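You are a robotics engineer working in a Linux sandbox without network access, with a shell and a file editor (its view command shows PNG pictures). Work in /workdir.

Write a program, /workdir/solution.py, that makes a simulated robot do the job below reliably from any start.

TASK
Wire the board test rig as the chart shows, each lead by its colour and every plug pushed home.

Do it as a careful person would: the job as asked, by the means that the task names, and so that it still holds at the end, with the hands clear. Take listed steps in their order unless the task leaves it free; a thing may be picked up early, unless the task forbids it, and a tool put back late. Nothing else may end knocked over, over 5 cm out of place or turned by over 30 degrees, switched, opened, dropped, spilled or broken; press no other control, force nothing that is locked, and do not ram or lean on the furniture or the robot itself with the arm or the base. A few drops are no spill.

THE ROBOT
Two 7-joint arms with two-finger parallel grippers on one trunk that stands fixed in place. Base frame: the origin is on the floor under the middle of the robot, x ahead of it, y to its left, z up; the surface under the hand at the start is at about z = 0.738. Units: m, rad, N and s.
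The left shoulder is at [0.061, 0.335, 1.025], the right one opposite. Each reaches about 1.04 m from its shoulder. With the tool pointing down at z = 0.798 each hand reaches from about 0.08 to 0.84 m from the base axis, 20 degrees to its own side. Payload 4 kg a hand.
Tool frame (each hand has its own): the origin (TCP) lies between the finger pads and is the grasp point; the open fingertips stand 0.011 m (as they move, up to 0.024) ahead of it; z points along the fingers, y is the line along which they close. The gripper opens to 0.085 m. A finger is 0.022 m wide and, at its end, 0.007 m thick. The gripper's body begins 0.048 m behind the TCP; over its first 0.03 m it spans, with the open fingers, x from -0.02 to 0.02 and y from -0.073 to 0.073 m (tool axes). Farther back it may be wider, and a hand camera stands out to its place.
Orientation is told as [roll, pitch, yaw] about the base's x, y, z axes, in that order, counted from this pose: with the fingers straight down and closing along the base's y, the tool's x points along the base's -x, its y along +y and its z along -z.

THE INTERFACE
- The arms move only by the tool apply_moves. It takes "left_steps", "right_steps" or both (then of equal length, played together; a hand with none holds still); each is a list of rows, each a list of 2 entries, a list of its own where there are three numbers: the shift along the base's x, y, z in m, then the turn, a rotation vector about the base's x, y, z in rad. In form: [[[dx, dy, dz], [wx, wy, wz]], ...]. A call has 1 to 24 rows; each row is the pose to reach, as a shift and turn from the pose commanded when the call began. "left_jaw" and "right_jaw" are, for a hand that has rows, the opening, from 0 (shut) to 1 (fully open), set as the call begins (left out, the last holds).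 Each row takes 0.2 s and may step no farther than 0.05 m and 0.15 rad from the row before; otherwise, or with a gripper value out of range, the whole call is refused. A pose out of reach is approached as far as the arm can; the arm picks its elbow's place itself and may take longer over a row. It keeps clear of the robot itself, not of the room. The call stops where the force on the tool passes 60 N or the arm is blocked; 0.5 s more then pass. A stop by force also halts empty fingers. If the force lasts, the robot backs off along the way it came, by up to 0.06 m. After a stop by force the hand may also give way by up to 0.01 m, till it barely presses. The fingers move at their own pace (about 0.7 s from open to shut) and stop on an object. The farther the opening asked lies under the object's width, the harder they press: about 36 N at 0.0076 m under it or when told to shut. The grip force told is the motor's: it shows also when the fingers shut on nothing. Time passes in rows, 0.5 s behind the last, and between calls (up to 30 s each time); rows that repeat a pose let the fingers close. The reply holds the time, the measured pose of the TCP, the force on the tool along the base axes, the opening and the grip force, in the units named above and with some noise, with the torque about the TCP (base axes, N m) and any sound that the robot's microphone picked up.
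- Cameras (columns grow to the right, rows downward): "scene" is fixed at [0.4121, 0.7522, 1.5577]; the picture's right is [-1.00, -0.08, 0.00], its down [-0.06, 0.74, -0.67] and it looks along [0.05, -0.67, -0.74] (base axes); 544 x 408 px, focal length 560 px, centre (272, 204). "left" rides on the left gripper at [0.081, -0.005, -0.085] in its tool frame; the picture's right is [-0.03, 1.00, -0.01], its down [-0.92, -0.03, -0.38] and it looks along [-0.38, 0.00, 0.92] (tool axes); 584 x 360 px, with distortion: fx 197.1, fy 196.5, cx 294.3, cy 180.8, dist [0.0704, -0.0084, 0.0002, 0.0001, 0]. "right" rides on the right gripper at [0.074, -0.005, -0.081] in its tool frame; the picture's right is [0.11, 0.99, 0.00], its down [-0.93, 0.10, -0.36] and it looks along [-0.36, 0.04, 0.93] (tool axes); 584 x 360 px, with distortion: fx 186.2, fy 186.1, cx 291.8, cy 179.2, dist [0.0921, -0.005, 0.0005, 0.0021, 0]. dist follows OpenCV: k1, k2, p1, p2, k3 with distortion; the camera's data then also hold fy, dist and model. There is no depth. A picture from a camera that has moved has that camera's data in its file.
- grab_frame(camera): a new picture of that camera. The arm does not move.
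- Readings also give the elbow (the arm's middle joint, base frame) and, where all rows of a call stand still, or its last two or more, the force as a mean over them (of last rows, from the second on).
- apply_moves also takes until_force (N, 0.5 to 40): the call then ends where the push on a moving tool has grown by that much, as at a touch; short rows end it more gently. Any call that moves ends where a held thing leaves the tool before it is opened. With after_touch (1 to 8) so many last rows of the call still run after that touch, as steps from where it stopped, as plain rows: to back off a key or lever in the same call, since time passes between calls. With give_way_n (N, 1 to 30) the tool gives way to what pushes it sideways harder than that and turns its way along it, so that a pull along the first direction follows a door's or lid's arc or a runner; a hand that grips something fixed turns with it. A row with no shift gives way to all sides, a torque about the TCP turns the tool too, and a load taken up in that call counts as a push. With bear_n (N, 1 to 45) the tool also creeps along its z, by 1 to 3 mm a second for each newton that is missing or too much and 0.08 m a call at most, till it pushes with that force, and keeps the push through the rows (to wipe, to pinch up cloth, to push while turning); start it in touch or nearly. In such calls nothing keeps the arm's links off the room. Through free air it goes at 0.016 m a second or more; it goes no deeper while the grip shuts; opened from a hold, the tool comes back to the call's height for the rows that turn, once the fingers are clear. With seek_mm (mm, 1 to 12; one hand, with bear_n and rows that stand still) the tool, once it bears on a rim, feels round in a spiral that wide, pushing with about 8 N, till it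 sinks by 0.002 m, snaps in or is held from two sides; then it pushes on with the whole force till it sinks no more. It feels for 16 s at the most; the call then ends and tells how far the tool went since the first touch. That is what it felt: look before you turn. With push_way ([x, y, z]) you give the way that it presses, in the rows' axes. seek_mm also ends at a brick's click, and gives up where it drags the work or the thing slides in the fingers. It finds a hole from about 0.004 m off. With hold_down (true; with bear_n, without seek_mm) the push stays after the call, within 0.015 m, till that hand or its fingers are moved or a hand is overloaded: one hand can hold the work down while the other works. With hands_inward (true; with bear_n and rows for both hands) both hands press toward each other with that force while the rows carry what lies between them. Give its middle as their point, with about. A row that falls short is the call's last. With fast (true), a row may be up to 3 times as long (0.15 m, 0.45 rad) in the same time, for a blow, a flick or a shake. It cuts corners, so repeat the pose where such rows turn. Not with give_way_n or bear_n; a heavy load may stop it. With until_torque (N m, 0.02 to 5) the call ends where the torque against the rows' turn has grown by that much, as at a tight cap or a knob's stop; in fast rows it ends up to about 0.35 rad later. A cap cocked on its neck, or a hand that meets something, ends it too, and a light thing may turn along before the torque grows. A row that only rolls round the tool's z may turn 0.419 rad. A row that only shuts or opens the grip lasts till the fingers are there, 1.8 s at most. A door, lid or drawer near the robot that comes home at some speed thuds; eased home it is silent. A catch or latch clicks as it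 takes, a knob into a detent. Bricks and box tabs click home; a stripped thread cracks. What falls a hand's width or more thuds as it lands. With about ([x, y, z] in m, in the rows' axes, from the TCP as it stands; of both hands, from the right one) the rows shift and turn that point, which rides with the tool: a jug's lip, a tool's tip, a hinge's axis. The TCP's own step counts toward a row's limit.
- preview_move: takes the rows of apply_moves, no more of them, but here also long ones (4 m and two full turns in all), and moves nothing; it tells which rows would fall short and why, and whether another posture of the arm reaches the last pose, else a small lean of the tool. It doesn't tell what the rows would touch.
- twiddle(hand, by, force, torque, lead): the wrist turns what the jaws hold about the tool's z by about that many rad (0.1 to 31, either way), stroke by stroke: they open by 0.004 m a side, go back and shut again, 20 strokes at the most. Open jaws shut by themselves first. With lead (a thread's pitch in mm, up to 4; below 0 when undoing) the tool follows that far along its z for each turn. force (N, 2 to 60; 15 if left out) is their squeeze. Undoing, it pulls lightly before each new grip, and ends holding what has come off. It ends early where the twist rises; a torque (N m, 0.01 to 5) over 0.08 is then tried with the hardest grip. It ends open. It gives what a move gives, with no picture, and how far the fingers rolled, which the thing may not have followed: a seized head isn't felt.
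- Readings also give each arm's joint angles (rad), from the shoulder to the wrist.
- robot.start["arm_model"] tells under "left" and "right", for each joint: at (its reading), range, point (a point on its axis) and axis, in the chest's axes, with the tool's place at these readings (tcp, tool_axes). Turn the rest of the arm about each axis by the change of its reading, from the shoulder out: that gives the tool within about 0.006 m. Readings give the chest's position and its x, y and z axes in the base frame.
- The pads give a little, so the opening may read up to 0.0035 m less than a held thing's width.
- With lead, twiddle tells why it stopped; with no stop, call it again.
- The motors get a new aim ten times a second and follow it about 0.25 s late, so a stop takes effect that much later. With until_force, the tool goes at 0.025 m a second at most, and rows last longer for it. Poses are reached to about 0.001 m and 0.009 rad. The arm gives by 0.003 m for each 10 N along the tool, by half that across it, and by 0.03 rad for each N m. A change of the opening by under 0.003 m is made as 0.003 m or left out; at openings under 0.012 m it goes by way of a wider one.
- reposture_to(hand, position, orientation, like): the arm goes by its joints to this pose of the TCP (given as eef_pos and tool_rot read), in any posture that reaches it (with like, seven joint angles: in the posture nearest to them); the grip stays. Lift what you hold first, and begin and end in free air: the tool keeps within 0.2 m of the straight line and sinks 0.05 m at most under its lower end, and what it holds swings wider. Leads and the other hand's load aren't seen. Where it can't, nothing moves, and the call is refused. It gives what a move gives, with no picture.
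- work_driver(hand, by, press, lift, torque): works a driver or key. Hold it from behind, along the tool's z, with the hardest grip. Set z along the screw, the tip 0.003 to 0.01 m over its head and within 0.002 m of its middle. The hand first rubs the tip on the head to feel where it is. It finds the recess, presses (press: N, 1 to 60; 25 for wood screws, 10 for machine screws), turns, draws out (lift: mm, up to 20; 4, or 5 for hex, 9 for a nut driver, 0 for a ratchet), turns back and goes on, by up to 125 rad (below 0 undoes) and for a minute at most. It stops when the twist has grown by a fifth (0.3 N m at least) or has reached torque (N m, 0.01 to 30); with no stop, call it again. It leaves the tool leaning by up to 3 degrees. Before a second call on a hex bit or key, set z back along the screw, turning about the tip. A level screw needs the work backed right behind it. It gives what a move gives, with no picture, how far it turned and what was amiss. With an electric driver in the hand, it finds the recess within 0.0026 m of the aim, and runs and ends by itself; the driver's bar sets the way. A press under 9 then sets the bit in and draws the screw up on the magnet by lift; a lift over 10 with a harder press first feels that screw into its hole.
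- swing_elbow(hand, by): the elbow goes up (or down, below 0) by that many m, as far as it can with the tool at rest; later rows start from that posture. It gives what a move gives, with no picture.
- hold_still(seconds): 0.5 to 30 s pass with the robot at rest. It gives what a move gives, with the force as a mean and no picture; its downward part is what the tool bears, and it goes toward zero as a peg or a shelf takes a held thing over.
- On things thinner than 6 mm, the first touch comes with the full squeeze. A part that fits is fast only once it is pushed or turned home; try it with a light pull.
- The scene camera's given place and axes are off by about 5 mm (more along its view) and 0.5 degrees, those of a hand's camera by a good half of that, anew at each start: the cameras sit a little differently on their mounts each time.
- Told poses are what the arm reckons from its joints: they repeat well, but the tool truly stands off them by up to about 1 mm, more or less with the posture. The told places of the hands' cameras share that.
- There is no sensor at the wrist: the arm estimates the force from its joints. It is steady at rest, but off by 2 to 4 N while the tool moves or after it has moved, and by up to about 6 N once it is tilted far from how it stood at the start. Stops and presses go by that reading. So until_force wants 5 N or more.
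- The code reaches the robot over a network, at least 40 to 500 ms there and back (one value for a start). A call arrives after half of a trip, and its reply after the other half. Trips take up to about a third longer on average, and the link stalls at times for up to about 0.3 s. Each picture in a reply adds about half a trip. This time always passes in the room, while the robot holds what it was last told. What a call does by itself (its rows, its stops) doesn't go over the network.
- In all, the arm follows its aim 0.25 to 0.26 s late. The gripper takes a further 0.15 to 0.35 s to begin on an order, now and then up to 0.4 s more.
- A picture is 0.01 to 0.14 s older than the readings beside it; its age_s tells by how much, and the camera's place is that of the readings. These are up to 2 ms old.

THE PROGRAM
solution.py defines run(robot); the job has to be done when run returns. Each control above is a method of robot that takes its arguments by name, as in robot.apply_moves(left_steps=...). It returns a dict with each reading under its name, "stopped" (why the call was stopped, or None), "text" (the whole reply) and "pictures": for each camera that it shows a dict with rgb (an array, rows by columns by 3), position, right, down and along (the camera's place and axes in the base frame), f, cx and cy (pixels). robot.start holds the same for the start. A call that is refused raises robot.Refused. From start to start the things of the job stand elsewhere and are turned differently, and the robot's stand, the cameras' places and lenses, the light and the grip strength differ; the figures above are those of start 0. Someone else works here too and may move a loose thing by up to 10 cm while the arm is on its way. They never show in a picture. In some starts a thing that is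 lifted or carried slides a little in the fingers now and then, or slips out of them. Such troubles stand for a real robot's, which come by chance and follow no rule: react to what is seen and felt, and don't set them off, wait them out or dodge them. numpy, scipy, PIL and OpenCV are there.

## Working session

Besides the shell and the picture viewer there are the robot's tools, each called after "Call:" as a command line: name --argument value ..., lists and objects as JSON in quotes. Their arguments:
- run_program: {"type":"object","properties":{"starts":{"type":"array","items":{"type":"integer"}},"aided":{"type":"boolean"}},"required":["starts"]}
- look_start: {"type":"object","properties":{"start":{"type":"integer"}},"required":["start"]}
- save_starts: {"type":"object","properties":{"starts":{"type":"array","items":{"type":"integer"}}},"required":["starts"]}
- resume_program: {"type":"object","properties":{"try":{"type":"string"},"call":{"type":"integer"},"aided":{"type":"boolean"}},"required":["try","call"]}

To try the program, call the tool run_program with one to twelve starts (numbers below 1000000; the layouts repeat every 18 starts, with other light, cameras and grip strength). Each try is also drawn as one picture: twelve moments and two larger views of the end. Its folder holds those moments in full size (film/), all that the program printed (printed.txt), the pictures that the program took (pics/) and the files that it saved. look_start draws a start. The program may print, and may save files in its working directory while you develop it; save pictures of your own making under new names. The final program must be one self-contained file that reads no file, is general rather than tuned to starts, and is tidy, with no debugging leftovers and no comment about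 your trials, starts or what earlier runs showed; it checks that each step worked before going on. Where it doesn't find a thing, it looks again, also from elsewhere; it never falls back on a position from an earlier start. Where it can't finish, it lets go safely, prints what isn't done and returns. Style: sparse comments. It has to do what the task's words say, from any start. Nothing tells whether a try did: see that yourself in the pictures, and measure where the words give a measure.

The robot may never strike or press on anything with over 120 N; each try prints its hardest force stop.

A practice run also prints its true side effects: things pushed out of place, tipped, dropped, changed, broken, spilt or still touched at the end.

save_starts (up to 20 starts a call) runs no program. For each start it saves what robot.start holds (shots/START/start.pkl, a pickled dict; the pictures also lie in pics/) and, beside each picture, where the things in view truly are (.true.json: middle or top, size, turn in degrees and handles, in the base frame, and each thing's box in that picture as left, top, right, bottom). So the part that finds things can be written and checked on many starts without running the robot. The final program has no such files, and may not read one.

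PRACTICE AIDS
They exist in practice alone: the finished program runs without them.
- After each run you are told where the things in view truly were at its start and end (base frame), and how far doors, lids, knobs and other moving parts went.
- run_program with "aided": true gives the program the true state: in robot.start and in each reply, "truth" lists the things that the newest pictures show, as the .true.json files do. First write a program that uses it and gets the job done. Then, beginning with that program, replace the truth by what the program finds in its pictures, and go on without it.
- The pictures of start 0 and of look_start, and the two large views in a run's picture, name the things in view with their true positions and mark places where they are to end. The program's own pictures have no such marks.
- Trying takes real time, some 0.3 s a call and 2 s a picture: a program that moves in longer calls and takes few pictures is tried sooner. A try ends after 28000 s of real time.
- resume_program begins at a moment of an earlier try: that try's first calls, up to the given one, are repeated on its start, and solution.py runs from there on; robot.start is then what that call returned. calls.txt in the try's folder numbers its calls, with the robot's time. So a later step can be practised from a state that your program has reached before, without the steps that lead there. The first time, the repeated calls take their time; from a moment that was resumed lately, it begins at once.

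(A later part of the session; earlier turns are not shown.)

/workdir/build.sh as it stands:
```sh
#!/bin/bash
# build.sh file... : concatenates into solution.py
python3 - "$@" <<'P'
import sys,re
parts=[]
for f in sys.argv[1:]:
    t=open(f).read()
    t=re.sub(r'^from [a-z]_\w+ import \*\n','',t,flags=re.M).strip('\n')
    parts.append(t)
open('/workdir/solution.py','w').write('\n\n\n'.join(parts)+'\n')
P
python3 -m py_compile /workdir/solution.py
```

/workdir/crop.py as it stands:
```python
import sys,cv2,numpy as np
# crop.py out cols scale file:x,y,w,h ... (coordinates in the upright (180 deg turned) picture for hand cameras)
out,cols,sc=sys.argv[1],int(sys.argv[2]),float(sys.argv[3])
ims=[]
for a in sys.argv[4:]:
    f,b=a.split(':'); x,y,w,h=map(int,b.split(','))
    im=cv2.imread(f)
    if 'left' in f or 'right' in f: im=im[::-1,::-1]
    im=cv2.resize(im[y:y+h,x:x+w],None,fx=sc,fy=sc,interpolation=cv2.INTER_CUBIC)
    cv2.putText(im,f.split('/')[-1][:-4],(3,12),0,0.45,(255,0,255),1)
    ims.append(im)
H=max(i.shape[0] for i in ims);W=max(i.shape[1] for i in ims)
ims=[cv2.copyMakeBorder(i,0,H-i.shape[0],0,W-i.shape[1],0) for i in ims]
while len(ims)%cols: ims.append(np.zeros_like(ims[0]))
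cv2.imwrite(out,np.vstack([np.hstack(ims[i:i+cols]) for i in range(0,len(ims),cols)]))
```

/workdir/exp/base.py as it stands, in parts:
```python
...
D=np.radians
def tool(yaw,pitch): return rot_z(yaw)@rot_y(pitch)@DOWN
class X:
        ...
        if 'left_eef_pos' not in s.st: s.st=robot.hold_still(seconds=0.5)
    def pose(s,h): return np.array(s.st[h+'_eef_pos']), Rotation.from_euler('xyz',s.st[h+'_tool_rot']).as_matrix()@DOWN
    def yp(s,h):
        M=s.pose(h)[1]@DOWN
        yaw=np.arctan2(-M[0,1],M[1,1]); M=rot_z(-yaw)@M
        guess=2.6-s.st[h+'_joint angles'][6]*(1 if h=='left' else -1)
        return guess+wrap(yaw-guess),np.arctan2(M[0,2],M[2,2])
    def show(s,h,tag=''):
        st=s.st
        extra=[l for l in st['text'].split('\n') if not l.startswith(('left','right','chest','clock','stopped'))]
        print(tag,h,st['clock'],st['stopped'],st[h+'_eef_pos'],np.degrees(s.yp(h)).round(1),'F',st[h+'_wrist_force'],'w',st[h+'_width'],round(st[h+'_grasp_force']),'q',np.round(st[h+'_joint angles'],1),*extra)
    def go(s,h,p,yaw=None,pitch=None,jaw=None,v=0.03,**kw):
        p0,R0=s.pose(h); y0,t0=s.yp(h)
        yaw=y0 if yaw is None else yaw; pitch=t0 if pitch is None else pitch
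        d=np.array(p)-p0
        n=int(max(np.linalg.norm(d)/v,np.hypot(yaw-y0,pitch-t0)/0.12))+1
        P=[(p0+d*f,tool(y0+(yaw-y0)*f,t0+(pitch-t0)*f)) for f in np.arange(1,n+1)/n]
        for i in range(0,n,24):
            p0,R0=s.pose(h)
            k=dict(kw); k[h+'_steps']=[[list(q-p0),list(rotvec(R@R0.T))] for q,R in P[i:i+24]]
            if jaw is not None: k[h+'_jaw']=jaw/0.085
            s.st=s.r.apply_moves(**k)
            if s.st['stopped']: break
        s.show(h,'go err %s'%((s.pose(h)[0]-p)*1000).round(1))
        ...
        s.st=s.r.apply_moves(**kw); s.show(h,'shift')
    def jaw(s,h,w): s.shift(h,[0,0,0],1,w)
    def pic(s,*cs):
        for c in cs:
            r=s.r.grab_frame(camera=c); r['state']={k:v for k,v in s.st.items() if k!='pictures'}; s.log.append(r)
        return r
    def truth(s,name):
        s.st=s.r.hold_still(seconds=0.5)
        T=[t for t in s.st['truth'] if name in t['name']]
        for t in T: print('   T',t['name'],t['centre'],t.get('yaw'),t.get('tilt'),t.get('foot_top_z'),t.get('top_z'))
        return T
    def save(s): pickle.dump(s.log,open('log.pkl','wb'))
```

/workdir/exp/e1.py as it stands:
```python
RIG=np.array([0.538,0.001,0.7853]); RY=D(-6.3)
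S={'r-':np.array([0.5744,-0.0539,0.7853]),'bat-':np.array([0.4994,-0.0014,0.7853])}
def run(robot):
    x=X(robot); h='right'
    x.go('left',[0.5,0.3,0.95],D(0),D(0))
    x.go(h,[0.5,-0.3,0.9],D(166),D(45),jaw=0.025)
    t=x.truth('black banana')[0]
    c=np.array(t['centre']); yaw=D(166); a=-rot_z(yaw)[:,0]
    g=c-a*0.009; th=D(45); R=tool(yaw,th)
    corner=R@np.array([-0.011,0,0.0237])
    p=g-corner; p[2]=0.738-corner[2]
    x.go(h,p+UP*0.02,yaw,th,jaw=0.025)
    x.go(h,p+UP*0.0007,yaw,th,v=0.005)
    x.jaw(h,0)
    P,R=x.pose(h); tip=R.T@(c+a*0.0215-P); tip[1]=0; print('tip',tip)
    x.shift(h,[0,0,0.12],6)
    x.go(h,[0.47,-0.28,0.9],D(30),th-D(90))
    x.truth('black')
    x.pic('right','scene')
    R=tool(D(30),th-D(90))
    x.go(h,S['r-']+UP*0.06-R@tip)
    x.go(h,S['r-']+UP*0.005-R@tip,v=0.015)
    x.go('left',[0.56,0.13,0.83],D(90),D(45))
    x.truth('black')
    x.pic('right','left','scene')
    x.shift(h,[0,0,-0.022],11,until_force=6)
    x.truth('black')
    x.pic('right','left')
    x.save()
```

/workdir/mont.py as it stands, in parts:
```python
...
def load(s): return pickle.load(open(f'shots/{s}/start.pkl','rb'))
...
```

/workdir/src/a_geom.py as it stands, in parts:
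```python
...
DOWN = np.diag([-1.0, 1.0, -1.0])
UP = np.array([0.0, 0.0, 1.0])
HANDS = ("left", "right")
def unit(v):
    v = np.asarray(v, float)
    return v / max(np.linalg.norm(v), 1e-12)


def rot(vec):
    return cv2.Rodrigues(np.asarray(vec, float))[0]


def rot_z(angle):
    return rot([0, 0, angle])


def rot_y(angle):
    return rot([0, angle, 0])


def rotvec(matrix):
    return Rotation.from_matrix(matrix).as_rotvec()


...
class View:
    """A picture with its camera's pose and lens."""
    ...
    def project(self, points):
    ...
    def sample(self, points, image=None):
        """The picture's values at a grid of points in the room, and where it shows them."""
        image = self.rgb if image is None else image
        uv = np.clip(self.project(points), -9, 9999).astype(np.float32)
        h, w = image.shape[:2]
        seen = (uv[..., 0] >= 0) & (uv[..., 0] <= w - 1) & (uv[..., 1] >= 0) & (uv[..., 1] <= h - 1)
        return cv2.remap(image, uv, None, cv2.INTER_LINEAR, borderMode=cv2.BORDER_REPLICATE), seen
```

Call:
resume_program --try "005_start0" --call 12 --aided true

```text
start 0: the program ran to its end; ended at 64 s after 28 calls; force stops 0; side effects: rig black lead a is still touched; picture: runs/007_start0/film.png
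truly, at the start (base frame, m): grey test lead middle [0.74, 0.143, 0.74]; grey barrel plug middle [0.714, 0.243, 0.743], turned 8.0 degrees; grey barrel plug middle [0.756, 0.246, 0.743], turned -24.0 degrees; red test lead middle [0.442, 0.235, 0.74]; red banana plug middle [0.465, 0.342, 0.743], turned -21.0 degrees; red banana plug middle [0.503, 0.327, 0.743], turned 159.0 degrees; yellow test lead middle [0.542, 0.289, 0.74]; yellow banana plug middle [0.638, 0.359, 0.743], turned 102.0 degrees; yellow banana plug middle [0.631, 0.317, 0.742], turned -90.0 degrees; black test lead middle [0.407, -0.288, 0.74]; black banana plug middle [0.517, -0.289, 0.743], turned -104.0 degrees; black banana plug middle [0.506, -0.328, 0.743], turned 76.0 degrees; blue test lead middle [0.412, -0.465, 0.744]; blue banana plug middle [0.486, -0.409, 0.743], turned -60.0 degrees; blue banana plug middle [0.541, -0.472, 0.743], turned 140.0 degrees; green test lead middle [0.319, -0.481, 0.74]
truly, at the end (base frame, m): grey test lead middle [0.74, 0.143, 0.74]; grey barrel plug middle [0.714, 0.243, 0.743], turned 8.0 degrees; grey barrel plug middle [0.756, 0.246, 0.743], turned -24.0 degrees; red test lead middle [0.442, 0.235, 0.74]; red banana plug middle [0.465, 0.342, 0.743], turned -21.0 degrees; red banana plug middle [0.503, 0.327, 0.743], turned 159.0 degrees; yellow test lead middle [0.542, 0.289, 0.74]; yellow banana plug middle [0.638, 0.359, 0.743], turned 102.0 degrees; yellow banana plug middle [0.631, 0.317, 0.742], turned -90.0 degrees; black test lead middle [0.519, -0.228, 0.834]; black banana plug middle [0.489, -0.269, 0.878], turned 30.0 degrees; black banana plug middle [0.506, -0.331, 0.743], turned 3.0 degrees; blue test lead middle [0.412, -0.465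, 0.744]; green test lead middle [0.319, -0.481, 0.74]; green banana plug middle [0.413, -0.412, 0.743], turned -84.0 degrees; white test lead middle [0.547, -0.451, 0.741]
[0. 0. 0.] 1 0 err [0. 0. 0.] [0. 0. 0.] [-2.4, 0.3, 2.4]
[0. 0. 0.] 1 0 err [ 0.  -0.1  0. ] [0. 0. 0.] [-2.4, 0.5, 2.4]
[0. 0. 0.] 1 0 err [0. 0. 0.] [0. 0. 0.] [-2.5, 0.5, 2.3]
[0.3 0.  0. ] 1 0 err [-0.3  0.   0. ] [0. 0. 0.] [-2.5, 0.4, 2.4]
[0.3 0.  0. ] 1 0 err [-0.6 -0.1  0. ] [0. 0. 0.] [-2.4, 0.4, 2.4]
[0.3 0.  0. ] 1 0 err [0.3 0.  0.3] [0. 0. 0.] [-2.9, 0.5, 2.5]
[0.3 0.  0. ] 1 0 err [-0.2 -0.1  0.2] [0. 0. 0.] [-2.9, 0.6, 2.4]
[0.3 0.  0. ] 1 0 err [-0.5 -0.1  0.2] [0. 0. 0.] [-2.9, 0.7, 2.4]
[0.  0.5 0. ] 1 0 err [-0.5 -0.6  0.2] [0. 0. 0.] [-2.9, 0.6, 2.4]
[0.  0.5 0. ] 1 0 err [-0.6  0.2  0. ] [0. 0. 0.] [-2.1, 0.7, 1.9]
[0.  0.5 0. ] 1 0 err [-0.6 -0.5  0.1] [0. 0. 0.] [-2.0, 0.7, 2.0]
[ 0.  0. -1.] 1 0 err [-0.4 -1.  -0.3] [0. 0. 0.] [-1.5, 0.4, 2.6]
[ 0.  0. -1.] 1 0 err [-0.3 -0.1 -0.4] [0. 0. 0.] [-1.4, 0.1, 3.3]
[ 0.  0. -1.] 1 0 err [-0.2  0.   0.4] [0. 0. 0.] [-1.4, 0.8, 2.4]
[  0.   0. -20.] 4 0 err [ 0.1 -0.5  0.1] [0. 0. 0.] [-1.8, 0.5, 3.3]
[0. 0. 0.] 1 0 err [ 0.1 -0.3 -0. ] [0. 0. 0.] [-1.7, 0.5, 3.5]
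[0. 0. 0.] 1 5 err [ 0.1 -0.3  0.1] [0. 0. 0.] [-1.8, 0.5, 3.4]
[ 0.  0. 20.] 4 3 err [-0.3 -0.6 -0.6] [0. 0. 0.] [-1.8, 0.6, 1.4]
[0. 0. 0.] 1 0 err [-0.3 -0.6 -0.6] [0. 0. 0.] [-1.9, 0.5, 1.4]
[0. 0. 0.] 1 5 err [-0.3 -0.6 -0.6] [0. 0. 0.] [-1.9, 0.6, 1.5]
[ 0. 30.  0.] 2 3 err [ 0.2  0.1 -0.2] [0. 0. 0.] [-2.0, -1.8, 2.6]
[0. 0. 0.] 1 0 err [ 0.1  0.  -0.3] [0. 0. 0.] [-2.1, -1.7, 2.6]
[0. 0. 0.] 1 5 err [ 0.1  0.  -0.3] [0. 0. 0.] [-1.9, -1.8, 2.7]
[  0. -30.   0.] 2 0 err [-0.1 -0.2 -0.3] [1. 1. 1.] [-2.8, 0.8, 3.0]
[0. 0. 0.] 1 0 err [-0.2 -0.2 -0.2] [0. 0. 0.] [-3.2, 0.2, 3.2]
[0. 0. 0.] 1 5 err [-0.2 -0.2 -0.2] [0. 0. 0.] [-3.1, 0.3, 3.2]
   T black banana plug [0.489, -0.269, 0.878] 30.0 5 [0.856, 0.9] None
   T black banana plug [0.506, -0.331, 0.743] 3.0 80 [0.734, 0.752] None
{'stopped': None, 'text': 'right hand would fall short: row 2, 3, 4 (row 2: joint 4 at its end (1 is at the shoulder); short by 0.114 m and 0.0 rad; another posture of the arm reaches the last pose)', 'right hand would fall short': 'row 2, 3, 4 (row 2: joint 4 at its end (1 is at the shoulder); short by 0.114 m and 0.0 rad; another posture of the arm reaches the last pose)', 'pictures': {}}
```

```bash
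cd /workdir; python3 - <<'E'
s=open('exp/base.py').read()
a=s.index("    def go(s"); b=s.index("    def jaw(")
s=s[:a]+'''    def send(s,h,P,jaw=None,**kw):
        for i in range(0,len(P),24):
            p0,R0=s.cmd[h]
            k=dict(kw); k[h+'_steps']=[[list(q-p0),list(rotvec(R@R0.T))] for q,R in P[i:i+24]]
            if jaw is not None: k[h+'_jaw']=jaw/0.085
            s.st=s.r.apply_moves(**k)
            s.cmd[h]=P[i:i+24][-1]
            if s.st['stopped'] or 'commanded' in s.st['text']: s.cmd[h]=s.pose(h); break
    def go(s,h,p,yaw=None,pitch=None,jaw=None,v=0.03,**kw):
        p0,R0=s.cmd[h]; y0,t0=s.yp(h,R0)
        yaw=y0 if yaw is None else yaw; pitch=t0 if pitch is None else pitch
        d=np.array(p)-p0
        n=int(max(np.linalg.norm(d)/v,np.hypot(yaw-y0,pitch-t0)/0.12))+1
        s.send(h,[(p0+d*f,tool(y0+(yaw-y0)*f,t0+(pitch-t0)*f)) for f in np.arange(1,n+1)/n],jaw,**kw)
        s.yaw[h]=yaw
        s.show(h,'go err %s'%((s.pose(h)[0]-p)*1000).round(1))
    def shift(s,h,d,n=1,jaw=None,**kw):
        p0,R0=s.cmd[h]
        s.send(h,[(p0+np.array(d,float)*(i+1)/n,R0) for i in range(n)],jaw,**kw)
        s.show(h,'sh err %s'%((s.pose(h)[0]-p0-d)*1000).round(1))
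'''+s[b:]
s=s.replace("    def pose(s,h)","        s.cmd={h:s.pose(h) for h in HANDS}; s.yaw={h:D(120) for h in HANDS}\n    def pose(s,h)")
s=s.replace("def yp(s,h):\n        M=s.pose(h)[1]@DOWN","def yp(s,h,R=None):\n        M=(s.pose(h)[1] if R is None else R)@DOWN").replace("guess=2.6-s.st[h+'_joint angles'][6]*(1 if h=='left' else -1)","guess=s.yaw[h]")
s=s.replace("print(tag,h,st['clock'],st['stopped'],","print(tag,h[0],(st['stopped'] or '')[29:80],")
s=s.replace("('left','right','chest','clock','stopped')","('left_','right_','left joints','right joints','chest','clock','stopped')")
s=s.replace("s.st=s.r.hold_still(seconds=0.5)\n        T=","T=")
open('exp/base.py','w').write(s)
E
cat > exp/e2.py <<'E'
S={'r-':np.array([0.5744,-0.0539,0.7853]),'bat-':np.array([0.4994,-0.0014,0.7853])}
def run(robot):
    x=X(robot); h='right'
    x.go(h,[0.557,-0.063,0.84],D(30),D(-40.5))
    x.truth('black banana')
    x.go('left',[0.52,0.06,0.82],D(100),D(50))
    x.go(h,[0.557,-0.0637,0.833])
    x.truth('black banana'); x.pic('right','left')
    for i in range(16):
        x.shift(h,[0,0,-0.002],2)
        t=[t for t in x.st['truth'] if 'black ban' in t['name']][0]; print('      ',t['centre'],t['tilt'])
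        if x.st['right_wrist_force'][2]>30: break
    x.pic('right','left')
    x.save()
E
./build.sh src/a_geom.py exp/base.py exp/e2.py
```

```text
(no output)
```

Call:
resume_program --try "005_start0" --call 16 --aided true

```text
start 0: the program ran to its end; ended at 65 s after 23 calls; force stops 0; side effects: rig black lead a is still touched; picture: runs/008_start0/film.png
truly, at the start (base frame, m): grey test lead middle [0.74, 0.143, 0.74]; grey barrel plug middle [0.714, 0.243, 0.743], turned 8.0 degrees; grey barrel plug middle [0.756, 0.246, 0.743], turned -24.0 degrees; red test lead middle [0.442, 0.235, 0.74]; red banana plug middle [0.465, 0.342, 0.743], turned -21.0 degrees; red banana plug middle [0.503, 0.327, 0.743], turned 159.0 degrees; yellow test lead middle [0.542, 0.289, 0.74]; yellow banana plug middle [0.638, 0.359, 0.743], turned 102.0 degrees; yellow banana plug middle [0.631, 0.317, 0.742], turned -90.0 degrees; black test lead middle [0.407, -0.288, 0.74]; black banana plug middle [0.517, -0.289, 0.743], turned -104.0 degrees; black banana plug middle [0.506, -0.328, 0.743], turned 76.0 degrees; blue test lead middle [0.412, -0.465, 0.744]; blue banana plug middle [0.486, -0.409, 0.743], turned -60.0 degrees; blue banana plug middle [0.541, -0.472, 0.743], turned 140.0 degrees; green test lead middle [0.319, -0.481, 0.74]
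truly, at the end (base frame, m): grey test lead middle [0.74, 0.143, 0.74]; grey barrel plug middle [0.714, 0.243, 0.743], turned 8.0 degrees; grey barrel plug middle [0.756, 0.246, 0.743], turned -24.0 degrees; red test lead middle [0.442, 0.235, 0.74]; red banana plug middle [0.465, 0.342, 0.743], turned -21.0 degrees; red banana plug middle [0.503, 0.327, 0.743], turned 159.0 degrees; yellow test lead middle [0.542, 0.289, 0.74]; yellow banana plug middle [0.638, 0.359, 0.743], turned 102.0 degrees; yellow banana plug middle [0.631, 0.317, 0.742], turned -90.0 degrees; black test lead middle [0.603, -0.12, 0.79]; black banana plug middle [0.582, -0.05, 0.805], turned 30.0 degrees; blue test lead middle [0.412, -0.465, 0.744]; blue banana plug middle [0.541, -0.472, 0.743], turned 140.0 degrees; green test lead middle [0.319, -0.481, 0.74]; green banana plug middle [0.413, -0.412, 0.743], turned -84.0 degrees; white test lead middle [0.547, -0.451, 0.741]
.8289] [ 29.7 -40.4] F [-1.5, -0.3, 3.3] w 0.0095 37 q [ 0.8  0.7  0.4  2.1 -2.5  0.4 -0.7]
       [0.573, -0.055, 0.809] 9
sh err [ 0.6 -0.1  1.8] r  [0.5576, -0.0638, 0.8288] [ 29.7 -40.6] F [-2.3, -1.3, 6.1] w 0.0095 36 q [ 0.8  0.7  0.4  2.2 -2.5  0.4 -0.7]
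       [0.574, -0.055, 0.809] 9
sh err [ 0.4 -0.2  3.7] r  [0.5574, -0.0639, 0.8287] [ 29.7 -40.8] F [-2.2, -1.4, 8.9] w 0.0095 36 q [ 0.8  0.7  0.4  2.2 -2.6  0.5 -0.7]
       [0.574, -0.055, 0.809] 9
sh err [ 0.4 -0.2  5.7] r  [0.5574, -0.0639, 0.8287] [ 29.7 -40.9] F [-2.8, -1.8, 10.9] w 0.0095 36 q [ 0.8  0.7  0.4  2.2 -2.6  0.5 -0.7]
       [0.574, -0.055, 0.809] 8
sh err [0.9 0.2 7.4] r  [0.5579, -0.0635, 0.8284] [ 29.7 -41.1] F [-3.5, -2.5, 12.9] w 0.0095 36 q [ 0.8  0.7  0.4  2.2 -2.6  0.5 -0.6]
       [0.574, -0.054, 0.809] 10
sh err [2.5 0.7 9.2] r  [0.5595, -0.063, 0.8282] [ 29.7 -41.4] F [-2.6, -1.5, 14.5] w 0.0095 36 q [ 0.8  0.7  0.4  2.2 -2.6  0.5 -0.6]
       [0.575, -0.054, 0.809] 13
sh err [ 3.6  2.  10.7] r  [0.5606, -0.0617, 0.8277] [ 29.7 -41.7] F [-1.3, -0.7, 16.6] w 0.0095 36 q [ 0.8  0.7  0.4  2.2 -2.6  0.5 -0.6]
       [0.576, -0.053, 0.809] 16
sh err [ 4.1  2.2 12.2] r  [0.5611, -0.0615, 0.8272] [ 29.7 -41.9] F [-1.0, -0.7, 18.2] w 0.0095 36 q [ 0.8  0.7  0.4  2.2 -2.6  0.5 -0.6]
       [0.576, -0.053, 0.808] 17
sh err [ 5.   2.7 13.8] r  [0.562, -0.061, 0.8268] [ 29.7 -42.2] F [0.4, -1.0, 20.2] w 0.0095 35 q [ 0.8  0.7  0.4  2.2 -2.6  0.5 -0.6]
       [0.577, -0.053, 0.808] 19
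sh err [ 6.1  3.2 15.3] r  [0.5631, -0.0605, 0.8263] [ 29.7 -42.4] F [1.3, -0.2, 20.6] w 0.0101 36 q [ 0.8  0.7  0.4  2.2 -2.6  0.5 -0.6]
       [0.578, -0.052, 0.808] 22
sh err [ 8.   4.5 15.6] r  [0.565, -0.0592, 0.8246] [ 29.8 -42.6] F [3.1, 0.0, 22.7] w 0.0101 36 q [ 0.8  0.7  0.4  2.2 -2.6  0.5 -0.6]
       [0.579, -0.051, 0.807] 27
sh err [ 8.5  4.6 17.2] r  [0.5655, -0.0591, 0.8242] [ 29.7 -42.9] F [3.8, 1.4, 24.2] w 0.0101 36 q [ 0.8  0.7  0.4  2.2 -2.6  0.5 -0.6]
       [0.58, -0.051, 0.807] 28
sh err [ 9.6  5.3 18. ] r  [0.5666, -0.0584, 0.823] [ 29.8 -43. ] F [5.7, 1.5, 25.3] w 0.0101 35 q [ 0.8  0.7  0.4  2.2 -2.6  0.5 -0.6]
       [0.581, -0.05, 0.806] 32
sh err [10.7  5.8 18.4] r  [0.5677, -0.0579, 0.8214] [ 29.7 -43.1] F [6.9, 2.2, 24.5] w 0.0101 36 q [ 0.8  0.7  0.4  2.2 -2.6  0.5 -0.6]
       [0.582, -0.05, 0.806] 36
sh err [11.2  6.  19.8] r  [0.5682, -0.0577, 0.8208] [ 29.7 -43.3] F [8.1, 2.1, 24.3] w 0.0101 36 q [ 0.8  0.7  0.4  2.2 -2.6  0.5 -0.6]
       [0.582, -0.05, 0.805] 37
```

```bash
cd /workdir; P=runs/008_start0/pics; ls $P/*.png; F=($(ls $P/*.png | tail -4)); python3 crop.py tmp/a.png 4 4 ${F[0]}:255,90,90,100 ${F[2]}:255,90,90,100 ${F[1]}:250,180,120,100 ${F[3]}:250,180,120,100
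```

```text
runs/008_start0/pics/028_right.png
runs/008_start0/pics/029_left.png
runs/008_start0/pics/050_right.png
runs/008_start0/pics/051_left.png
```

View /workdir/tmp/a.png

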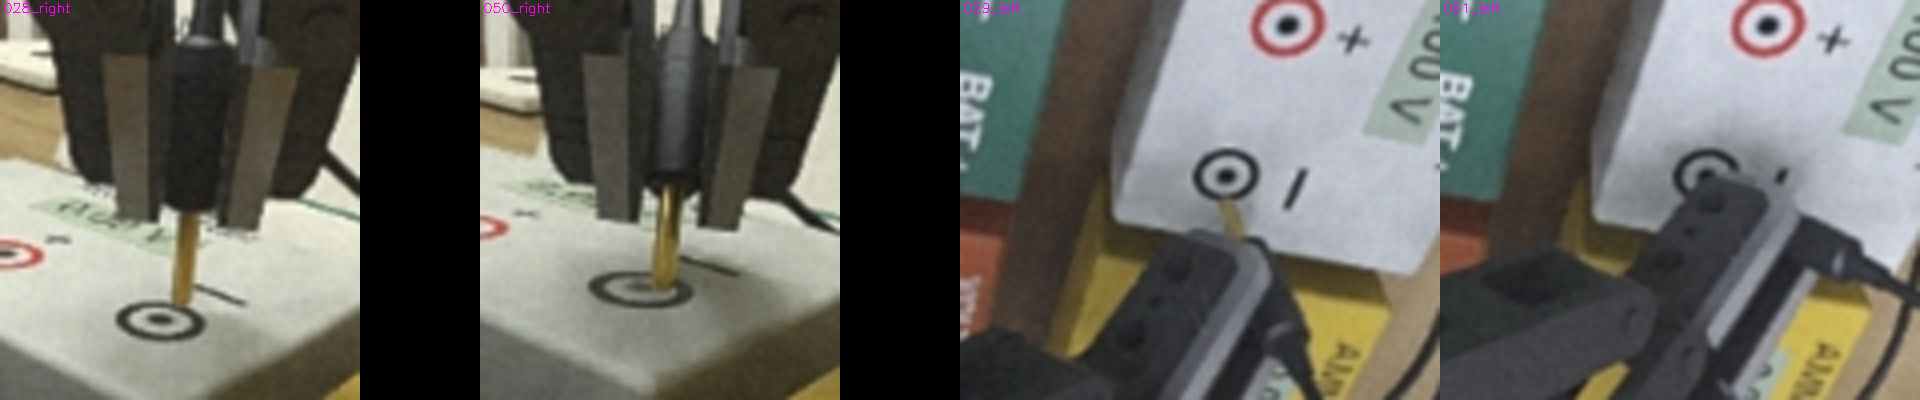

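```bash
cd /workdir
cat > src/b_rig.py <<'E'
from a_geom import *

# The rig in its own frame (mm): x away from the reader of its labels, y to the left.
MODULES = {
    "adapter": ((18, 100, 72, 170), (60, 60, 66)),
    "regulator": ((18, 100, -72, 60), (185, 187, 192)),
    "ammeter": ((18, 100, -170, -84), (190, 165, 55)),
    "flasher": ((-100, -6, 104, 170), (70, 100, 170)),
    "jig": ((-100, -6, -72, 92), (75, 125, 110)),
    "voltmeter": ((-100, -6, -170, -84), (200, 105, 70)),
}
RED, BLACK, GREY, WHITE = (185, 55, 55), (45, 45, 48), (135, 138, 150), (230, 230, 235)
# Socket: place, module, ring colour, ring radius.
SOCKETS = {
    "DC OUT": ((48, 122), "adapter", GREY, 7.1),
    "DC IN": ((42, 38), "regulator", GREY, 7.1),
    "REGULATOR +": ((42, -6), "regulator", RED, 7.1),
    "REGULATOR -": ((42, -50), "regulator", BLACK, 7.1),
    "AMMETER IN": ((42, -107), "ammeter", RED, 7.1),
    "AMMETER OUT": ((42, -149), "ammeter", RED, 7.1),
    "FLASHER USB": ((-60, 138), "flasher", WHITE, 9.4),
    "JIG USB": ((-78, 68), "jig", WHITE, 7.1),
    "BAT -": ((-38, -6), "jig", BLACK, 7.1),
    "BAT +": ((-38, -50), "jig", RED, 7.1),
    "TEST -": ((-80, -6), "jig", BLACK, 7.1),
    "TEST +": ((-80, -50), "jig", RED, 7.1),
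    "VOLTMETER -": ((-80, -107), "voltmeter", BLACK, 7.1),
    "VOLTMETER +": ((-80, -149), "voltmeter", RED, 7.1),
}
RIG_HEIGHT = 0.050
NOMINAL_TABLE = 0.738


class Rig:
    """Pose of the rig: the middle of its modules' tops, and its turn."""

    def __init__(self, x, y, z, yaw):
        self.centre = np.array([x, y, z])
        self.yaw = yaw
        self.axes = rot_z(yaw)
        self.top = z
        self.table = z - RIG_HEIGHT

    def world(self, local):
        return np.asarray(local, float) @ self.axes.T + self.centre

    def local(self, points):
        return (np.asarray(points, float) - self.centre) @ self.axes

    def socket(self, name):
        return self.world([*np.divide(SOCKETS[name][0], 1000), 0])


def plane_grid(centre, half_x, half_y, step, yaw=0.0):
    u = np.arange(-round(half_x / step), round(half_x / step) + 1) * step
    v = np.arange(-round(half_y / step), round(half_y / step) + 1) * step
    grid = np.stack(np.broadcast_arrays(u[:, None], v[None], 0.0), -1)
    return grid @ rot_z(yaw).T + centre


def log_colour(rgb):
    """Log brightness and two log colour differences."""
    r, g, b = np.moveaxis(np.log(np.asarray(rgb, np.float32) + 12), -1, 0)
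    return np.stack([(r + g + b) / 3, r - g, (r + g) / 2 - b], -1)


def spot_rig(view):
    """Coarse pose of the rig from the colours of its modules, with a score up to 1."""
    step, z = 0.005, NOMINAL_TABLE + RIG_HEIGHT
    want = log_colour([colour for _, colour in MODULES.values()])
    want -= want.mean(0)
    best = (0.0, None)
    for yaw in np.radians(np.arange(-75, 76, 2.0)):
        grid = plane_grid(np.array([0.5, 0, z]), 0.36, 0.5, step, yaw)
        rgb, seen = view.sample(grid)
        image = log_colour(rgb)
        means, spread, inside = [], 0, 1
        for (x0, x1, y0, y1), _ in MODULES.values():
            size = (int((y1 - y0) / 1000 / step) | 1, int((x1 - x0) / 1000 / step) | 1)
            shift = (-round((x0 + x1) / 2000 / step), -round((y0 + y1) / 2000 / step))
            mean = cv2.blur(image, size)
            means.append(np.roll(mean, shift, (0, 1)))
            spread = spread + np.roll((cv2.blur(image ** 2, size) - mean ** 2).sum(-1), shift, (0, 1))
            inside = inside * np.roll(seen, shift, (0, 1))
        means = np.array(means) - np.mean(means, 0)
        energy = ((means ** 2).sum((0, 3)) + spread + 0.02) * (want ** 2).sum()
        score = inside * np.einsum("mijc,mc->ij", means, want) / np.sqrt(energy)
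        at = np.unravel_index(score.argmax(), score.shape)
        if score[at] > best[0]:
            best = (score[at], Rig(*grid[at], yaw))
    return best


def peak(score):
    """Place of a map's highest value, finer than its cells, and that value."""
    i, j = np.unravel_index(score.argmax(), score.shape)
    if not (0 < i < score.shape[0] - 1 and 0 < j < score.shape[1] - 1):
        return np.array([i, j], float), -1.0
    fine = [0.5 * (a - c) / min(a - 2 * b + c, -1e-9) for a, b, c in (score[i - 1:i + 2, j], score[i, j - 1:j + 2])]
    return np.array([i, j]) + fine, score[i, j]


def find_ring(view, rig, name, reach):
    """Where a socket's ring shows in the plane of the tops, and how well it matches."""
    _, module, colour, radius = SOCKETS[name]
    step = 0.0003
    half = round((radius + 3.2) / 1000 / step)
    size = half * step + reach
    grid = plane_grid(rig.socket(name), size, size, step)
    rgb, seen = view.sample(grid)
    if seen.mean() < 0.8:
        return rig.socket(name), -1.0
    image = rgb.astype(np.float32) @ unit(np.subtract(colour, MODULES[module][1])).astype(np.float32)
    off = np.abs(np.hypot(*np.mgrid[-half:half + 1, -half:half + 1]) * step * 1000 - radius)
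    ring = np.exp(-0.5 * (off / 1.3) ** 2).astype(np.float32)
    score = cv2.matchTemplate(image, ring, cv2.TM_CCOEFF_NORMED, mask=(off < 2.8).astype(np.float32))
    at, value = peak(np.nan_to_num(score, nan=0, posinf=0, neginf=0))
    return grid[half, half] + [*(at * step), 0], value


def find_rings(view, rig, reach):
    """Pixels of the sockets that show clearly."""
    found = {}
    for name in SOCKETS:
        point, score = find_ring(view, rig, name, reach)
        if score > 0.6:
            found[name] = view.project(point)
    return found


def corrected(view, mount):
    """The view with its camera shifted and turned on its mount, in the camera's own axes."""
    other = object.__new__(View)
    other.__dict__.update(view.__dict__, pos=view.pos + view.axes @ mount[:3], axes=view.axes @ rot(mount[3:]))
    return other


def adjust(rig, shots):
    """Fits the rig's pose and both cameras' mounts to the rings in (hand, view, rings) shots."""
    def unpack(x):
        return Rig(*x[:4]), dict(zip(HANDS, x[4:16].reshape(2, 6))), x[16:].reshape(-1, 6)

    def residuals(x):
        fit, mounts, play = unpack(x)
        out = [(x[4:16].reshape(2, 6) / [0.004, 0.004, 0.005, 0.006, 0.006, 0.006]).ravel() * 0.3,
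               (play / [0.0004, 0.0004, 0.0004, 0.001, 0.001, 0.001]).ravel() * 0.3]
        for (hand, view, rings), extra in zip(shots, play):
            points = np.array([fit.socket(name) for name in rings])
            out.append((corrected(view, mounts[hand] + extra).project(points) - list(rings.values())).ravel())
        return np.concatenate(out)

    start = np.concatenate([rig.centre, [rig.yaw], np.zeros(12 + 6 * len(shots))])
    return unpack(least_squares(residuals, start, loss="soft_l1", f_scale=0.5, x_scale=0.001).x)
E
cat > t3.py <<'E'
import sys; sys.path.insert(0,'src')
from b_rig import *
import pickle,time
np.set_printoptions(precision=3,suppress=True,linewidth=200)
out={}
for s in range(18):
    d=pickle.load(open(f'shots/{s}/start.pkl','rb'))
    V={c:View(d['pictures'][c]) for c in ['left','right','scene']}
    t=time.time()
    R={c:spot_rig(v) for c,v in V.items()}
    sc,rig=max([R['left'],R['right']],key=lambda r:r[0])
    for reach in (0.012,0.006):
        shots=[(h,V[h],find_rings(V[h],rig,reach)) for h in HANDS]
        shots=[q for q in shots if q[2]]
        rig,m,_=adjust(rig,shots)
    out[s]=[*rig.centre,rig.yaw]
    print(s,[round(float(r[0]),2) for r in R.values()],[round(float(np.linalg.norm(r[1].centre[:2]-rig.centre[:2])),3) for r in R.values()],[len(q[2]) for q in shots],rig.centre,np.degrees(rig.yaw).round(1),round(time.time()-t,1))
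pickle.dump(out,open('rigs.pkl','wb'))
E
python3 t3.py
```

```text
0 [0.87, 0.58, 0.72] [0.002, 0.025, 0.008] [14, 12] [ 0.536 -0.001  0.788] -6.2 2.9
1 [0.87, 0.54, 0.89] [0.007, 0.311, 0.014] [12, 9] [0.504 0.067 0.79 ] -7.1 2.9
2 [0.82, 0.86, 0.86] [0.01, 0.007, 0.04] [13, 6] [0.59  0.049 0.79 ] -0.9 3.0
3 [0.86, 0.79, 0.86] [0.004, 0.004, 0.016] [13, 11] [0.632 0.023 0.792] -5.7 2.9
4 [0.87, 0.85, 0.85] [0.011, 0.006, 0.005] [11, 14] [0.492 0.085 0.779] 16.5 3.0
5 [0.86, 0.84, 0.84] [0.006, 0.003, 0.01] [10, 13] [0.515 0.062 0.786] 8.0 3.0
6 [0.83, 0.83, 0.83] [0.008, 0.01, 0.006] [14, 12] [0.478 0.038 0.78 ] -14.0 3.0
7 [0.86, 0.5, 0.79] [0.008, 0.366, 0.007] [13, 6] [0.455 0.15  0.799] -14.7 3.0
8 [0.84, 0.83, 0.87] [0.008, 0.008, 0.008] [12, 12] [ 0.584 -0.122  0.782] -9.8 3.2
9 [0.88, 0.86, 0.89] [0.002, 0.006, 0.012] [14, 13] [ 0.511 -0.071  0.786] -35.4 2.9
10 [0.7, 0.83, 0.84] [0.019, 0.004, 0.064] [10, 12] [0.511 0.089 0.782] -1.6 2.9
11 [0.84, 0.81, 0.84] [0.007, 0.008, 0.01] [12, 14] [0.456 0.047 0.782] -21.0 3.0
12 [0.87, 0.83, 0.87] [0.002, 0.007, 0.007] [9, 10] [0.471 0.006 0.792] -17.7 3.0
13 [0.85, 0.82, 0.87] [0.003, 0.008, 0.014] [14, 13] [0.521 0.103 0.796] 2.2 3.0
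14 [0.82, 0.71, 0.7] [0.004, 0.015, 0.008] [14, 11] [0.603 0.111 0.785] -7.7 3.0
15 [0.82, 0.86, 0.87] [0.004, 0.004, 0.013] [13, 6] [ 0.575 -0.012  0.788] 5.9 3.2
16 [0.83, 0.52, 0.86] [0.002, 0.29, 0.01] [6, 9] [0.586 0.061 0.798] 21.1 3.0
17 [0.85, 0.85, 0.87] [0.008, 0.005, 0.007] [1, 12] [0.438 0.104 0.785] 2.8 3.0
```

```bash
cd /workdir; cat > src/c_arm.py <<'E'
from b_rig import *


def tool_axes(yaw, pitch=0.0):
    """Tool turned by yaw from the start pose, then leant; with pitch over 0 its camera is uppermost."""
    return rot_z(yaw) @ rot_y(pitch) @ DOWN


def turns(axis, angles):
    """Rotation matrices about one axis for many angles."""
    k = np.cross(np.eye(3), axis)
    angles = np.asarray(angles)[..., None, None]
    return np.eye(3) + np.sin(angles) * k + (1 - np.cos(angles)) * (k @ k)


class Arm:
    """Kinematics of one arm, for many postures at once."""

    def __init__(self, model, chest):
        self.limits = np.array(model["range"])
        self.points = np.array(model["point"] + [model["tcp"]]) + chest
        self.hinges = np.array([unit(a) for a in model["axis"]])
        self.tool = np.array(model["tool_axes"]).T
        points, hinges, tool = self.forward(-np.array([model["at"]]))
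        self.points, self.hinges, self.tool = points[0], hinges[0], tool[0]
        self.signs = np.sign(self.hinges.sum(1))
        self.shoulder = self.points[1]
        self.upper, self.fore, self.hand = np.diff(self.points[1::2, 2])

    def forward(self, q):
        """The joints' places and the TCP, the joints' axes, and the tool's axes."""
        turn = np.broadcast_to(np.eye(3), (len(q), 3, 3))
        points, hinges = [np.broadcast_to(self.points[0], (len(q), 3))], []
        for j in range(7):
            hinges.append(turn @ self.hinges[j])
            turn = turn @ turns(self.hinges[j], q[:, j])
            points.append(points[-1] + turn @ (self.points[j + 1] - self.points[j]))
        return np.stack(points, 1), np.stack(hinges, 1), turn @ self.tool

    def settle(self, q, pos, axes, rounds=4):
        """The nearest postures that reach the pose, and which of them got there."""
        for _ in range(rounds):
            points, hinges, tool = self.forward(q)
            twist = 0.5 * np.cross(tool, np.broadcast_to(axes, tool.shape), axis=1).sum(2)
            error = np.concatenate([pos - points[:, 7], 0.3 * twist], 1)
            jac = np.concatenate([np.cross(hinges, points[:, 7:] - points[:, :7]), 0.3 * hinges], 2)
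            gram = jac.transpose(0, 2, 1) @ jac + 1e-4 * np.eye(6)
            q = q + np.clip((jac @ np.linalg.solve(gram, error[..., None]))[..., 0], -0.4, 0.4)
        return q, np.linalg.norm(error, axis=1) < 0.003

    def inverse(self, pos, axes):
        """Postures within the joints' ranges that reach the pose, with the elbow all round."""
        span = pos - self.hand * axes[:, 2] - self.shoulder
        d = np.linalg.norm(span)
        along = (d * d + self.upper ** 2 - self.fore ** 2) / (2 * d)
        if not 0.24 < d < self.upper + self.fore - 0.004:
            return np.empty((0, 7))
        side = unit(np.cross(UP, span))
        swing = np.radians(np.arange(-105, 106, 15.0))[:, None]
        elbow = span / d * along + np.sqrt(self.upper ** 2 - along ** 2) * (
            np.cos(swing) * np.cross(span / d, side) + np.sin(swing) * side)
        elbow, flips = np.tile(elbow, (4, 1)), np.repeat([[1, 1, 1], [1, 1, -1], [-1, 1, 1], [-1, 1, -1]], len(swing), 0)
        turn, angles = np.broadcast_to(np.eye(3), (len(elbow), 3, 3)), []
        for link, flip in zip((elbow, span - elbow, np.broadcast_to(axes[:, 2], elbow.shape)), flips.T):
            x, y, z = np.einsum("nij,ni->jn", turn, link)
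            angles += [np.arctan2(y * flip, x * flip), flip * np.arctan2(np.hypot(x, y), z)]
            turn = turn @ turns(UP, angles[-2]) @ turns([0, 1.0, 0], angles[-1])
        rest = turn.transpose(0, 2, 1) @ axes @ self.tool.T
        q = np.column_stack(angles + [np.arctan2(rest[:, 1, 0], rest[:, 0, 0])]) * self.signs
        q, reached = self.settle(q[self.slack(q) > 0], pos, axes, 3)
        return q[reached & (self.slack(q) > 0.02)]

    def slack(self, q):
        return np.minimum(q - self.limits[:, 0], self.limits[:, 1] - q).min(-1)
E
cat > t4.py <<'E'
import sys; sys.path.insert(0,'src')
from c_arm import *
import pickle,time
np.set_printoptions(precision=3,suppress=True,linewidth=200)
for s in (0,5):
  d=pickle.load(open(f'shots/{s}/start.pkl','rb'))
  print(d['chest position'],d['chest axes'])
  for h in HANDS:
    A=Arm(d['arm_model'][h],d['chest position'])
    print(A.points[[1,3,5,7]].ravel(),A.signs,A.upper,A.fore,A.hand,A.tool.ravel())
t=time.time(); q=A.inverse(np.array(d[h+'_eef_pos']),DOWN); print(time.time()-t,len(q))
# reach maps for the right arm: number of yaws (of 12) feasible
for name,pitch,z in (('pick45',45,0.763),('ins45',-45,0.82)):
  print(name)
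  for x in np.arange(0.7,0.24,-0.1):
    row=''
    for y in np.arange(0.3,-0.51,-0.1):
        row+=''.join('0123456789ab'[k] if len(A.inverse(np.array([x,y,z]),tool_axes(np.radians(30*k),np.radians(pitch))))>1 else '.' for k in range(12))+' '
    print('%.1f'%x,row)
E
python3 t4.py
```

```text
[0.0001, -0.0001, 1.0249] [[1.0, 0.0, 0.0], [0.0, 1.0, 0.0], [0.0, 0.0, 1.0]]
[0.06  0.335 1.025 0.06  0.335 1.446 0.06  0.329 1.76  0.06  0.329 2.069] [-1.  1.  1.  1.  1.  1.  1.] 0.42071050780703056 0.3142976589647568 0.3095004060423783 [-1.  0.  0. -0. -1. -0.  0. -0.  1.]
[ 0.06  -0.335  1.025  0.06  -0.335  1.446  0.06  -0.329  1.76   0.06  -0.329  2.069] [ 1.  1. -1.  1. -1.  1. -1.] 0.42070915368771167 0.31431921577768795 0.30950023111310543 [-1.  0. -0. -0. -1. -0. -0. -0.  1.]
[0.0001, -0.0, 1.0248] [[1.0, 0.0001, 0.0], [-0.0001, 1.0, 0.0], [0.0, 0.0, 1.0]]
[0.06  0.335 1.025 0.06  0.335 1.446 0.06  0.329 1.76  0.06  0.329 2.07 ] [-1.  1.  1.  1.  1.  1.  1.] 0.42078668084403503 0.31441350425396375 0.30950004282822996 [-1.  0. -0. -0. -1.  0. -0.  0.  1.]
[ 0.06  -0.335  1.025  0.06  -0.335  1.446  0.06  -0.329  1.76   0.06  -0.329  2.069] [ 1.  1. -1.  1. -1.  1. -1.] 0.4207767547947303 0.31435978930155395 0.309500009930173 [-1.  0.  0. -0. -1. -0.  0. -0.  1.]
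0.0021965503692626953 42
pick45
0.7 .......78... ......6789.. .....56789.. .....56789.. ....456789.. ....456789.. ...3456789.. ...3456789.. ...345678... 
0.6 ......6789.. ......6789.. .....56789a. ....456789a. ...3456789a. ..23456789a. ..23456789a. ..23456789a. ..23456789.. 
0.5 ......6789a. .....56789a. ....456789ab ...3456789ab 0.23456789ab 0123456789ab 012345.789ab 012345.789ab 0123456789ab 
0.4 ......6789a. .....56789ab 0...456789ab 0123456789ab 0123456..9ab 012345...9ab 01234...89ab 01234...89ab 0123...789ab 
0.3 ......6789ab 0....56789ab 01.3456789ab 0123456..9ab 012345...9ab 012345...9ab 01234....9ab 0123....89ab 0123...789ab 
ins45
0.7 .12......... 0123........ 0123.......b 0123.......b 0123......ab 0123......ab 0123.....9ab 0123.....9ab 012......9ab 
0.6 0123........ 0123........ 01234......b 01234.....ab 01234....9ab 01234...89ab 01234...89ab 01234...89ab 0123....89ab 
0.5 01234....... 01234......b 012345....ab 012345...9ab 0123456.89ab 0123456789ab .123456789ab .123456789ab 0123456789ab 
0.4 01234....... 012345.....b 0123456...ab 0123456789ab 0..3456789ab ...3456789ab ..23456789a. ..23456789a. .123456789.. 
0.3 012345...... 0123456....b 01234567.9ab 0..3456789ab ....456789ab ...3456789ab ...3456789a. ..23456789.. .123456789.. 
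```

```bash
cd /workdir; cat >> exp/base.py <<'E'
    def arms(s,start):
        s.A={h:Arm(start['arm_model'][h],start['chest position']) for h in HANDS}
    def rep(s,h,p,yaw,pitch,R=None):
        R=tool(yaw,pitch) if R is None else R
        A=s.A[h]; Q=A.inverse(np.array(p),R); q0=np.array(s.st[h+'_joint angles'])
        pts=A.forward(Q)[0]
        cost=np.linalg.norm(Q-q0,axis=1)*0.3-pts[:,3,2]*5+np.maximum(0,0.3-A.slack(Q))*5
        q=Q[cost.argmin()]
        t=time.time(); c=s.st['clock']
        try:
            s.st=s.r.reposture_to(hand=h,position=[float(v) for v in p],orientation=list(Rotation.from_matrix(R@DOWN).as_euler('xyz')),like=list(q))
        except s.r.Refused as e:
            print('REFUSED',e); return
        s.cmd[h]=(np.array(p),R); s.yaw[h]=yaw
        s.show(h,'rep %.1fs sim %.1f dq %.1f qerr %.2f err %s'%(time.time()-t,s.st['clock']-c,np.abs(q-q0).max(),np.abs(q-s.st[h+'_joint angles']).max(),((s.pose(h)[0]-p)*1000).round(1)))
E
cat > exp/e1.py <<'E'
def run(robot):
    x=X(robot); x.arms(robot.start)
    c=np.array([0.536,0,0.788])
    def aim(h,yaw,pitch,dist):
        R=tool(D(yaw),D(pitch)); cam=np.array([0.078,0,-0.083]); al=np.array([-0.3,0,0.954])
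        x.rep(h,c-R@(al*dist+cam),D(yaw),D(pitch)); x.pic(h)
    x.rep('left',[0.4,0.35,1.0],0,0)
    for a in [(0,0,0.26),(0,-20,0.2),(80,10,0.24),(170,25,0.2)]: aim('right',*a)
    x.rep('right',[0.4,-0.35,1.0],D(170),0)
    for a in [(0,0,0.26),(0,-20,0.2),(90,25,0.24),(180,25,0.2)]: aim('left',*a)
    x.rep('left',[0.42,0.0,0.95],D(0),D(-30)); x.pic('left')
    x.rep('left',[0.45,0.15,1.0],D(90),D(60))
    x.rep('right',[0.45,-0.1,0.85],D(0),D(0)); x.jaw('right',0.02); x.pic('left')
    x.rep('right',[0.45,-0.1,0.85],D(90),D(0)); x.pic('left')
    x.save()
E
./build.sh src/[a-c]_*.py exp/base.py exp/e1.py
```

```text
(no output)
```

Call:
run_program --starts '[0]' --aided true

```text
start 0: the program ran to its end; ended at 100 s after 26 calls; force stops 0; side effects: none; picture: runs/009_start0/film.png
truly, at the start (base frame, m): grey test lead middle [0.74, 0.143, 0.74]; grey barrel plug middle [0.714, 0.243, 0.743], turned 8.0 degrees; grey barrel plug middle [0.756, 0.246, 0.743], turned -24.0 degrees; red test lead middle [0.442, 0.235, 0.74]; red banana plug middle [0.465, 0.342, 0.743], turned -21.0 degrees; red banana plug middle [0.503, 0.327, 0.743], turned 159.0 degrees; yellow test lead middle [0.542, 0.289, 0.74]; yellow banana plug middle [0.638, 0.359, 0.743], turned 102.0 degrees; yellow banana plug middle [0.631, 0.317, 0.742], turned -90.0 degrees; black test lead middle [0.407, -0.288, 0.74]; black banana plug middle [0.517, -0.289, 0.743], turned -104.0 degrees; black banana plug middle [0.506, -0.328, 0.743], turned 76.0 degrees; blue test lead middle [0.412, -0.465, 0.744]; blue banana plug middle [0.486, -0.409, 0.743], turned -60.0 degrees; blue banana plug middle [0.541, -0.472, 0.743], turned 140.0 degrees; green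 test lead middle [0.319, -0.481, 0.74]
truly, at the end (base frame, m): grey test lead middle [0.74, 0.143, 0.74]; grey barrel plug middle [0.714, 0.243, 0.743], turned 8.0 degrees; grey barrel plug middle [0.756, 0.246, 0.743], turned -24.0 degrees; red test lead middle [0.442, 0.235, 0.74]; red banana plug middle [0.465, 0.342, 0.743], turned -21.0 degrees; red banana plug middle [0.503, 0.327, 0.743], turned 159.0 degrees; yellow test lead middle [0.542, 0.289, 0.74]; yellow banana plug middle [0.638, 0.359, 0.743], turned 102.0 degrees; yellow banana plug middle [0.631, 0.317, 0.742], turned -90.0 degrees; black test lead middle [0.407, -0.288, 0.74]; blue test lead middle [0.412, -0.465, 0.744]; blue banana plug middle [0.541, -0.472, 0.743], turned 140.0 degrees; green test lead middle [0.319, -0.481, 0.74]; green banana plug middle [0.413, -0.412, 0.743], turned -84.0 degrees; white test lead middle [0.547, -0.451, 0.741]; white wide plug middle [0.579, -0.35, 0.746], turned -103.0 degrees
[-0.4 -0.   0.6] r  [0.4747, 0.0107, 0.8787] [170.1  25. ] F [-1.2, 0.5, 1.1] w 0.0851 0 q [ 0.6  0.6 -0.4  1.7 -2.2 -0.9  1.4]
rep 4.2s sim 6.2 dq 1.7 qerr 0.11 err [10.9 15.1 -4.6] r  was blocked (upper arm on something outside); the  [0.4109, -0.3349, 0.9954] [170.1   1. ] F [-0.8, 1.5, -0.4] w 0.0851 0 q [-1.   0.4 -1.3  1.8 -2.7 -1.2  2.5] the right upper arm leant on something, up to 65 N hardest press of base, trunk or arm so far: 63 N stops so far: 1
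rep 3.5s sim 4.9 dq 1.5 qerr 0.01 err [ 0.4 -0.3  0.3] l  [0.5364, -0.0003, 0.9533] [-0.2 -0.1] F [0.2, 0.7, -0.2] w 0.0851 0 q [ 0.4  0.7 -0.4  1.1  0.3  1.3  2.4] hardest press of base, trunk or arm so far: 63 N stops so far: 1
rep 2.2s sim 3.3 dq 0.6 qerr 0.01 err [-0.  -0.3  0.4] l  [0.516, -0.0003, 0.8959] [  0. -20.] F [-0.1, 1.2, 0.2] w 0.0851 0 q [ 0.7  0.6 -0.   1.6  0.4  0.7  2.1] hardest press of base, trunk or arm so far: 63 N stops so far: 1
rep 2.8s sim 4.0 dq 0.9 qerr 0.06 err [ 0.1 -0.4 -0.3] l  [0.5361, 0.0667, 0.9174] [89.7 24.9] F [-0.8, 0.9, 0.4] w 0.0851 0 q [ 0.2  0.6 -0.1  1.6 -0.5  0.9  1.6] hardest press of base, trunk or arm so far: 63 N stops so far: 1
rep 4.2s sim 6.2 dq 1.7 qerr 0.01 err [ 0.3 -0.   0. ] l  [0.4744, -0.0, 0.8781] [179.9  25.2] F [1.4, 0.4, -0.6] w 0.0851 0 q [ 0.5  0.6 -0.5  1.8 -2.2 -0.7  1.5] hardest press of base, trunk or arm so far: 63 N stops so far: 1
rep 6.9s sim 10.2 dq 3.0 qerr 0.03 err [-0.1 -0.1  0.1] l  [0.4199, -0.0001, 0.9501] [ -0.2 -30. ] F [0.9, 0.4, -0.5] w 0.0851 0 q [ 1.   0.4 -0.   1.9 -2.4 -0.7 -1.5] hardest press of base, trunk or arm so far: 63 N stops so far: 1
rep 10.2s sim 14.5 dq 4.5 qerr 0.01 err [ 0.5 -0.4 -0.1] l  [0.4505, 0.1496, 0.9999] [90.1 60. ] F [1.1, -0.5, -0.2] w 0.0851 0 q [-0.2  0.5  0.   2.   2.1 -1.3 -0.7] hardest press of base, trunk or arm so far: 63 N stops so far: 1
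rep 7.1s sim 10.2 dq 2.7 qerr 0.02 err [-0.3 -0.3  0.1] r  [0.4497, -0.1003, 0.8501] [ 0.1 -0.1] F [0.6, -0.2, 0.7] w 0.0851 0 q [ 0.5  0.6 -0.   1.8  0.   0.8  2.6] hardest press of base, trunk or arm so far: 63 N stops so far: 1
sh err [-0.3 -0.2  0.1] r  [0.4497, -0.1002, 0.8501] [ 0.  -0.1] F [0.7, -0.2, 0.8] w 0.0203 0 q [ 0.5  0.6 -0.   1.8  0.   0.8  2.6] hardest press of base, trunk or arm so far: 63 N stops so far: 1
rep 6.0s sim 8.7 dq 2.5 qerr 0.02 err [0.5 0.1 0. ] r  [0.4505, -0.0999, 0.85] [90.1 -0.1] F [-0.6, 2.1, 0.2] w 0.0203 0 q [ 1.1  0.7  0.9  1.8  2.5 -1.   1.6] hardest press of base, trunk or arm so far: 63 N stops so far: 1
```

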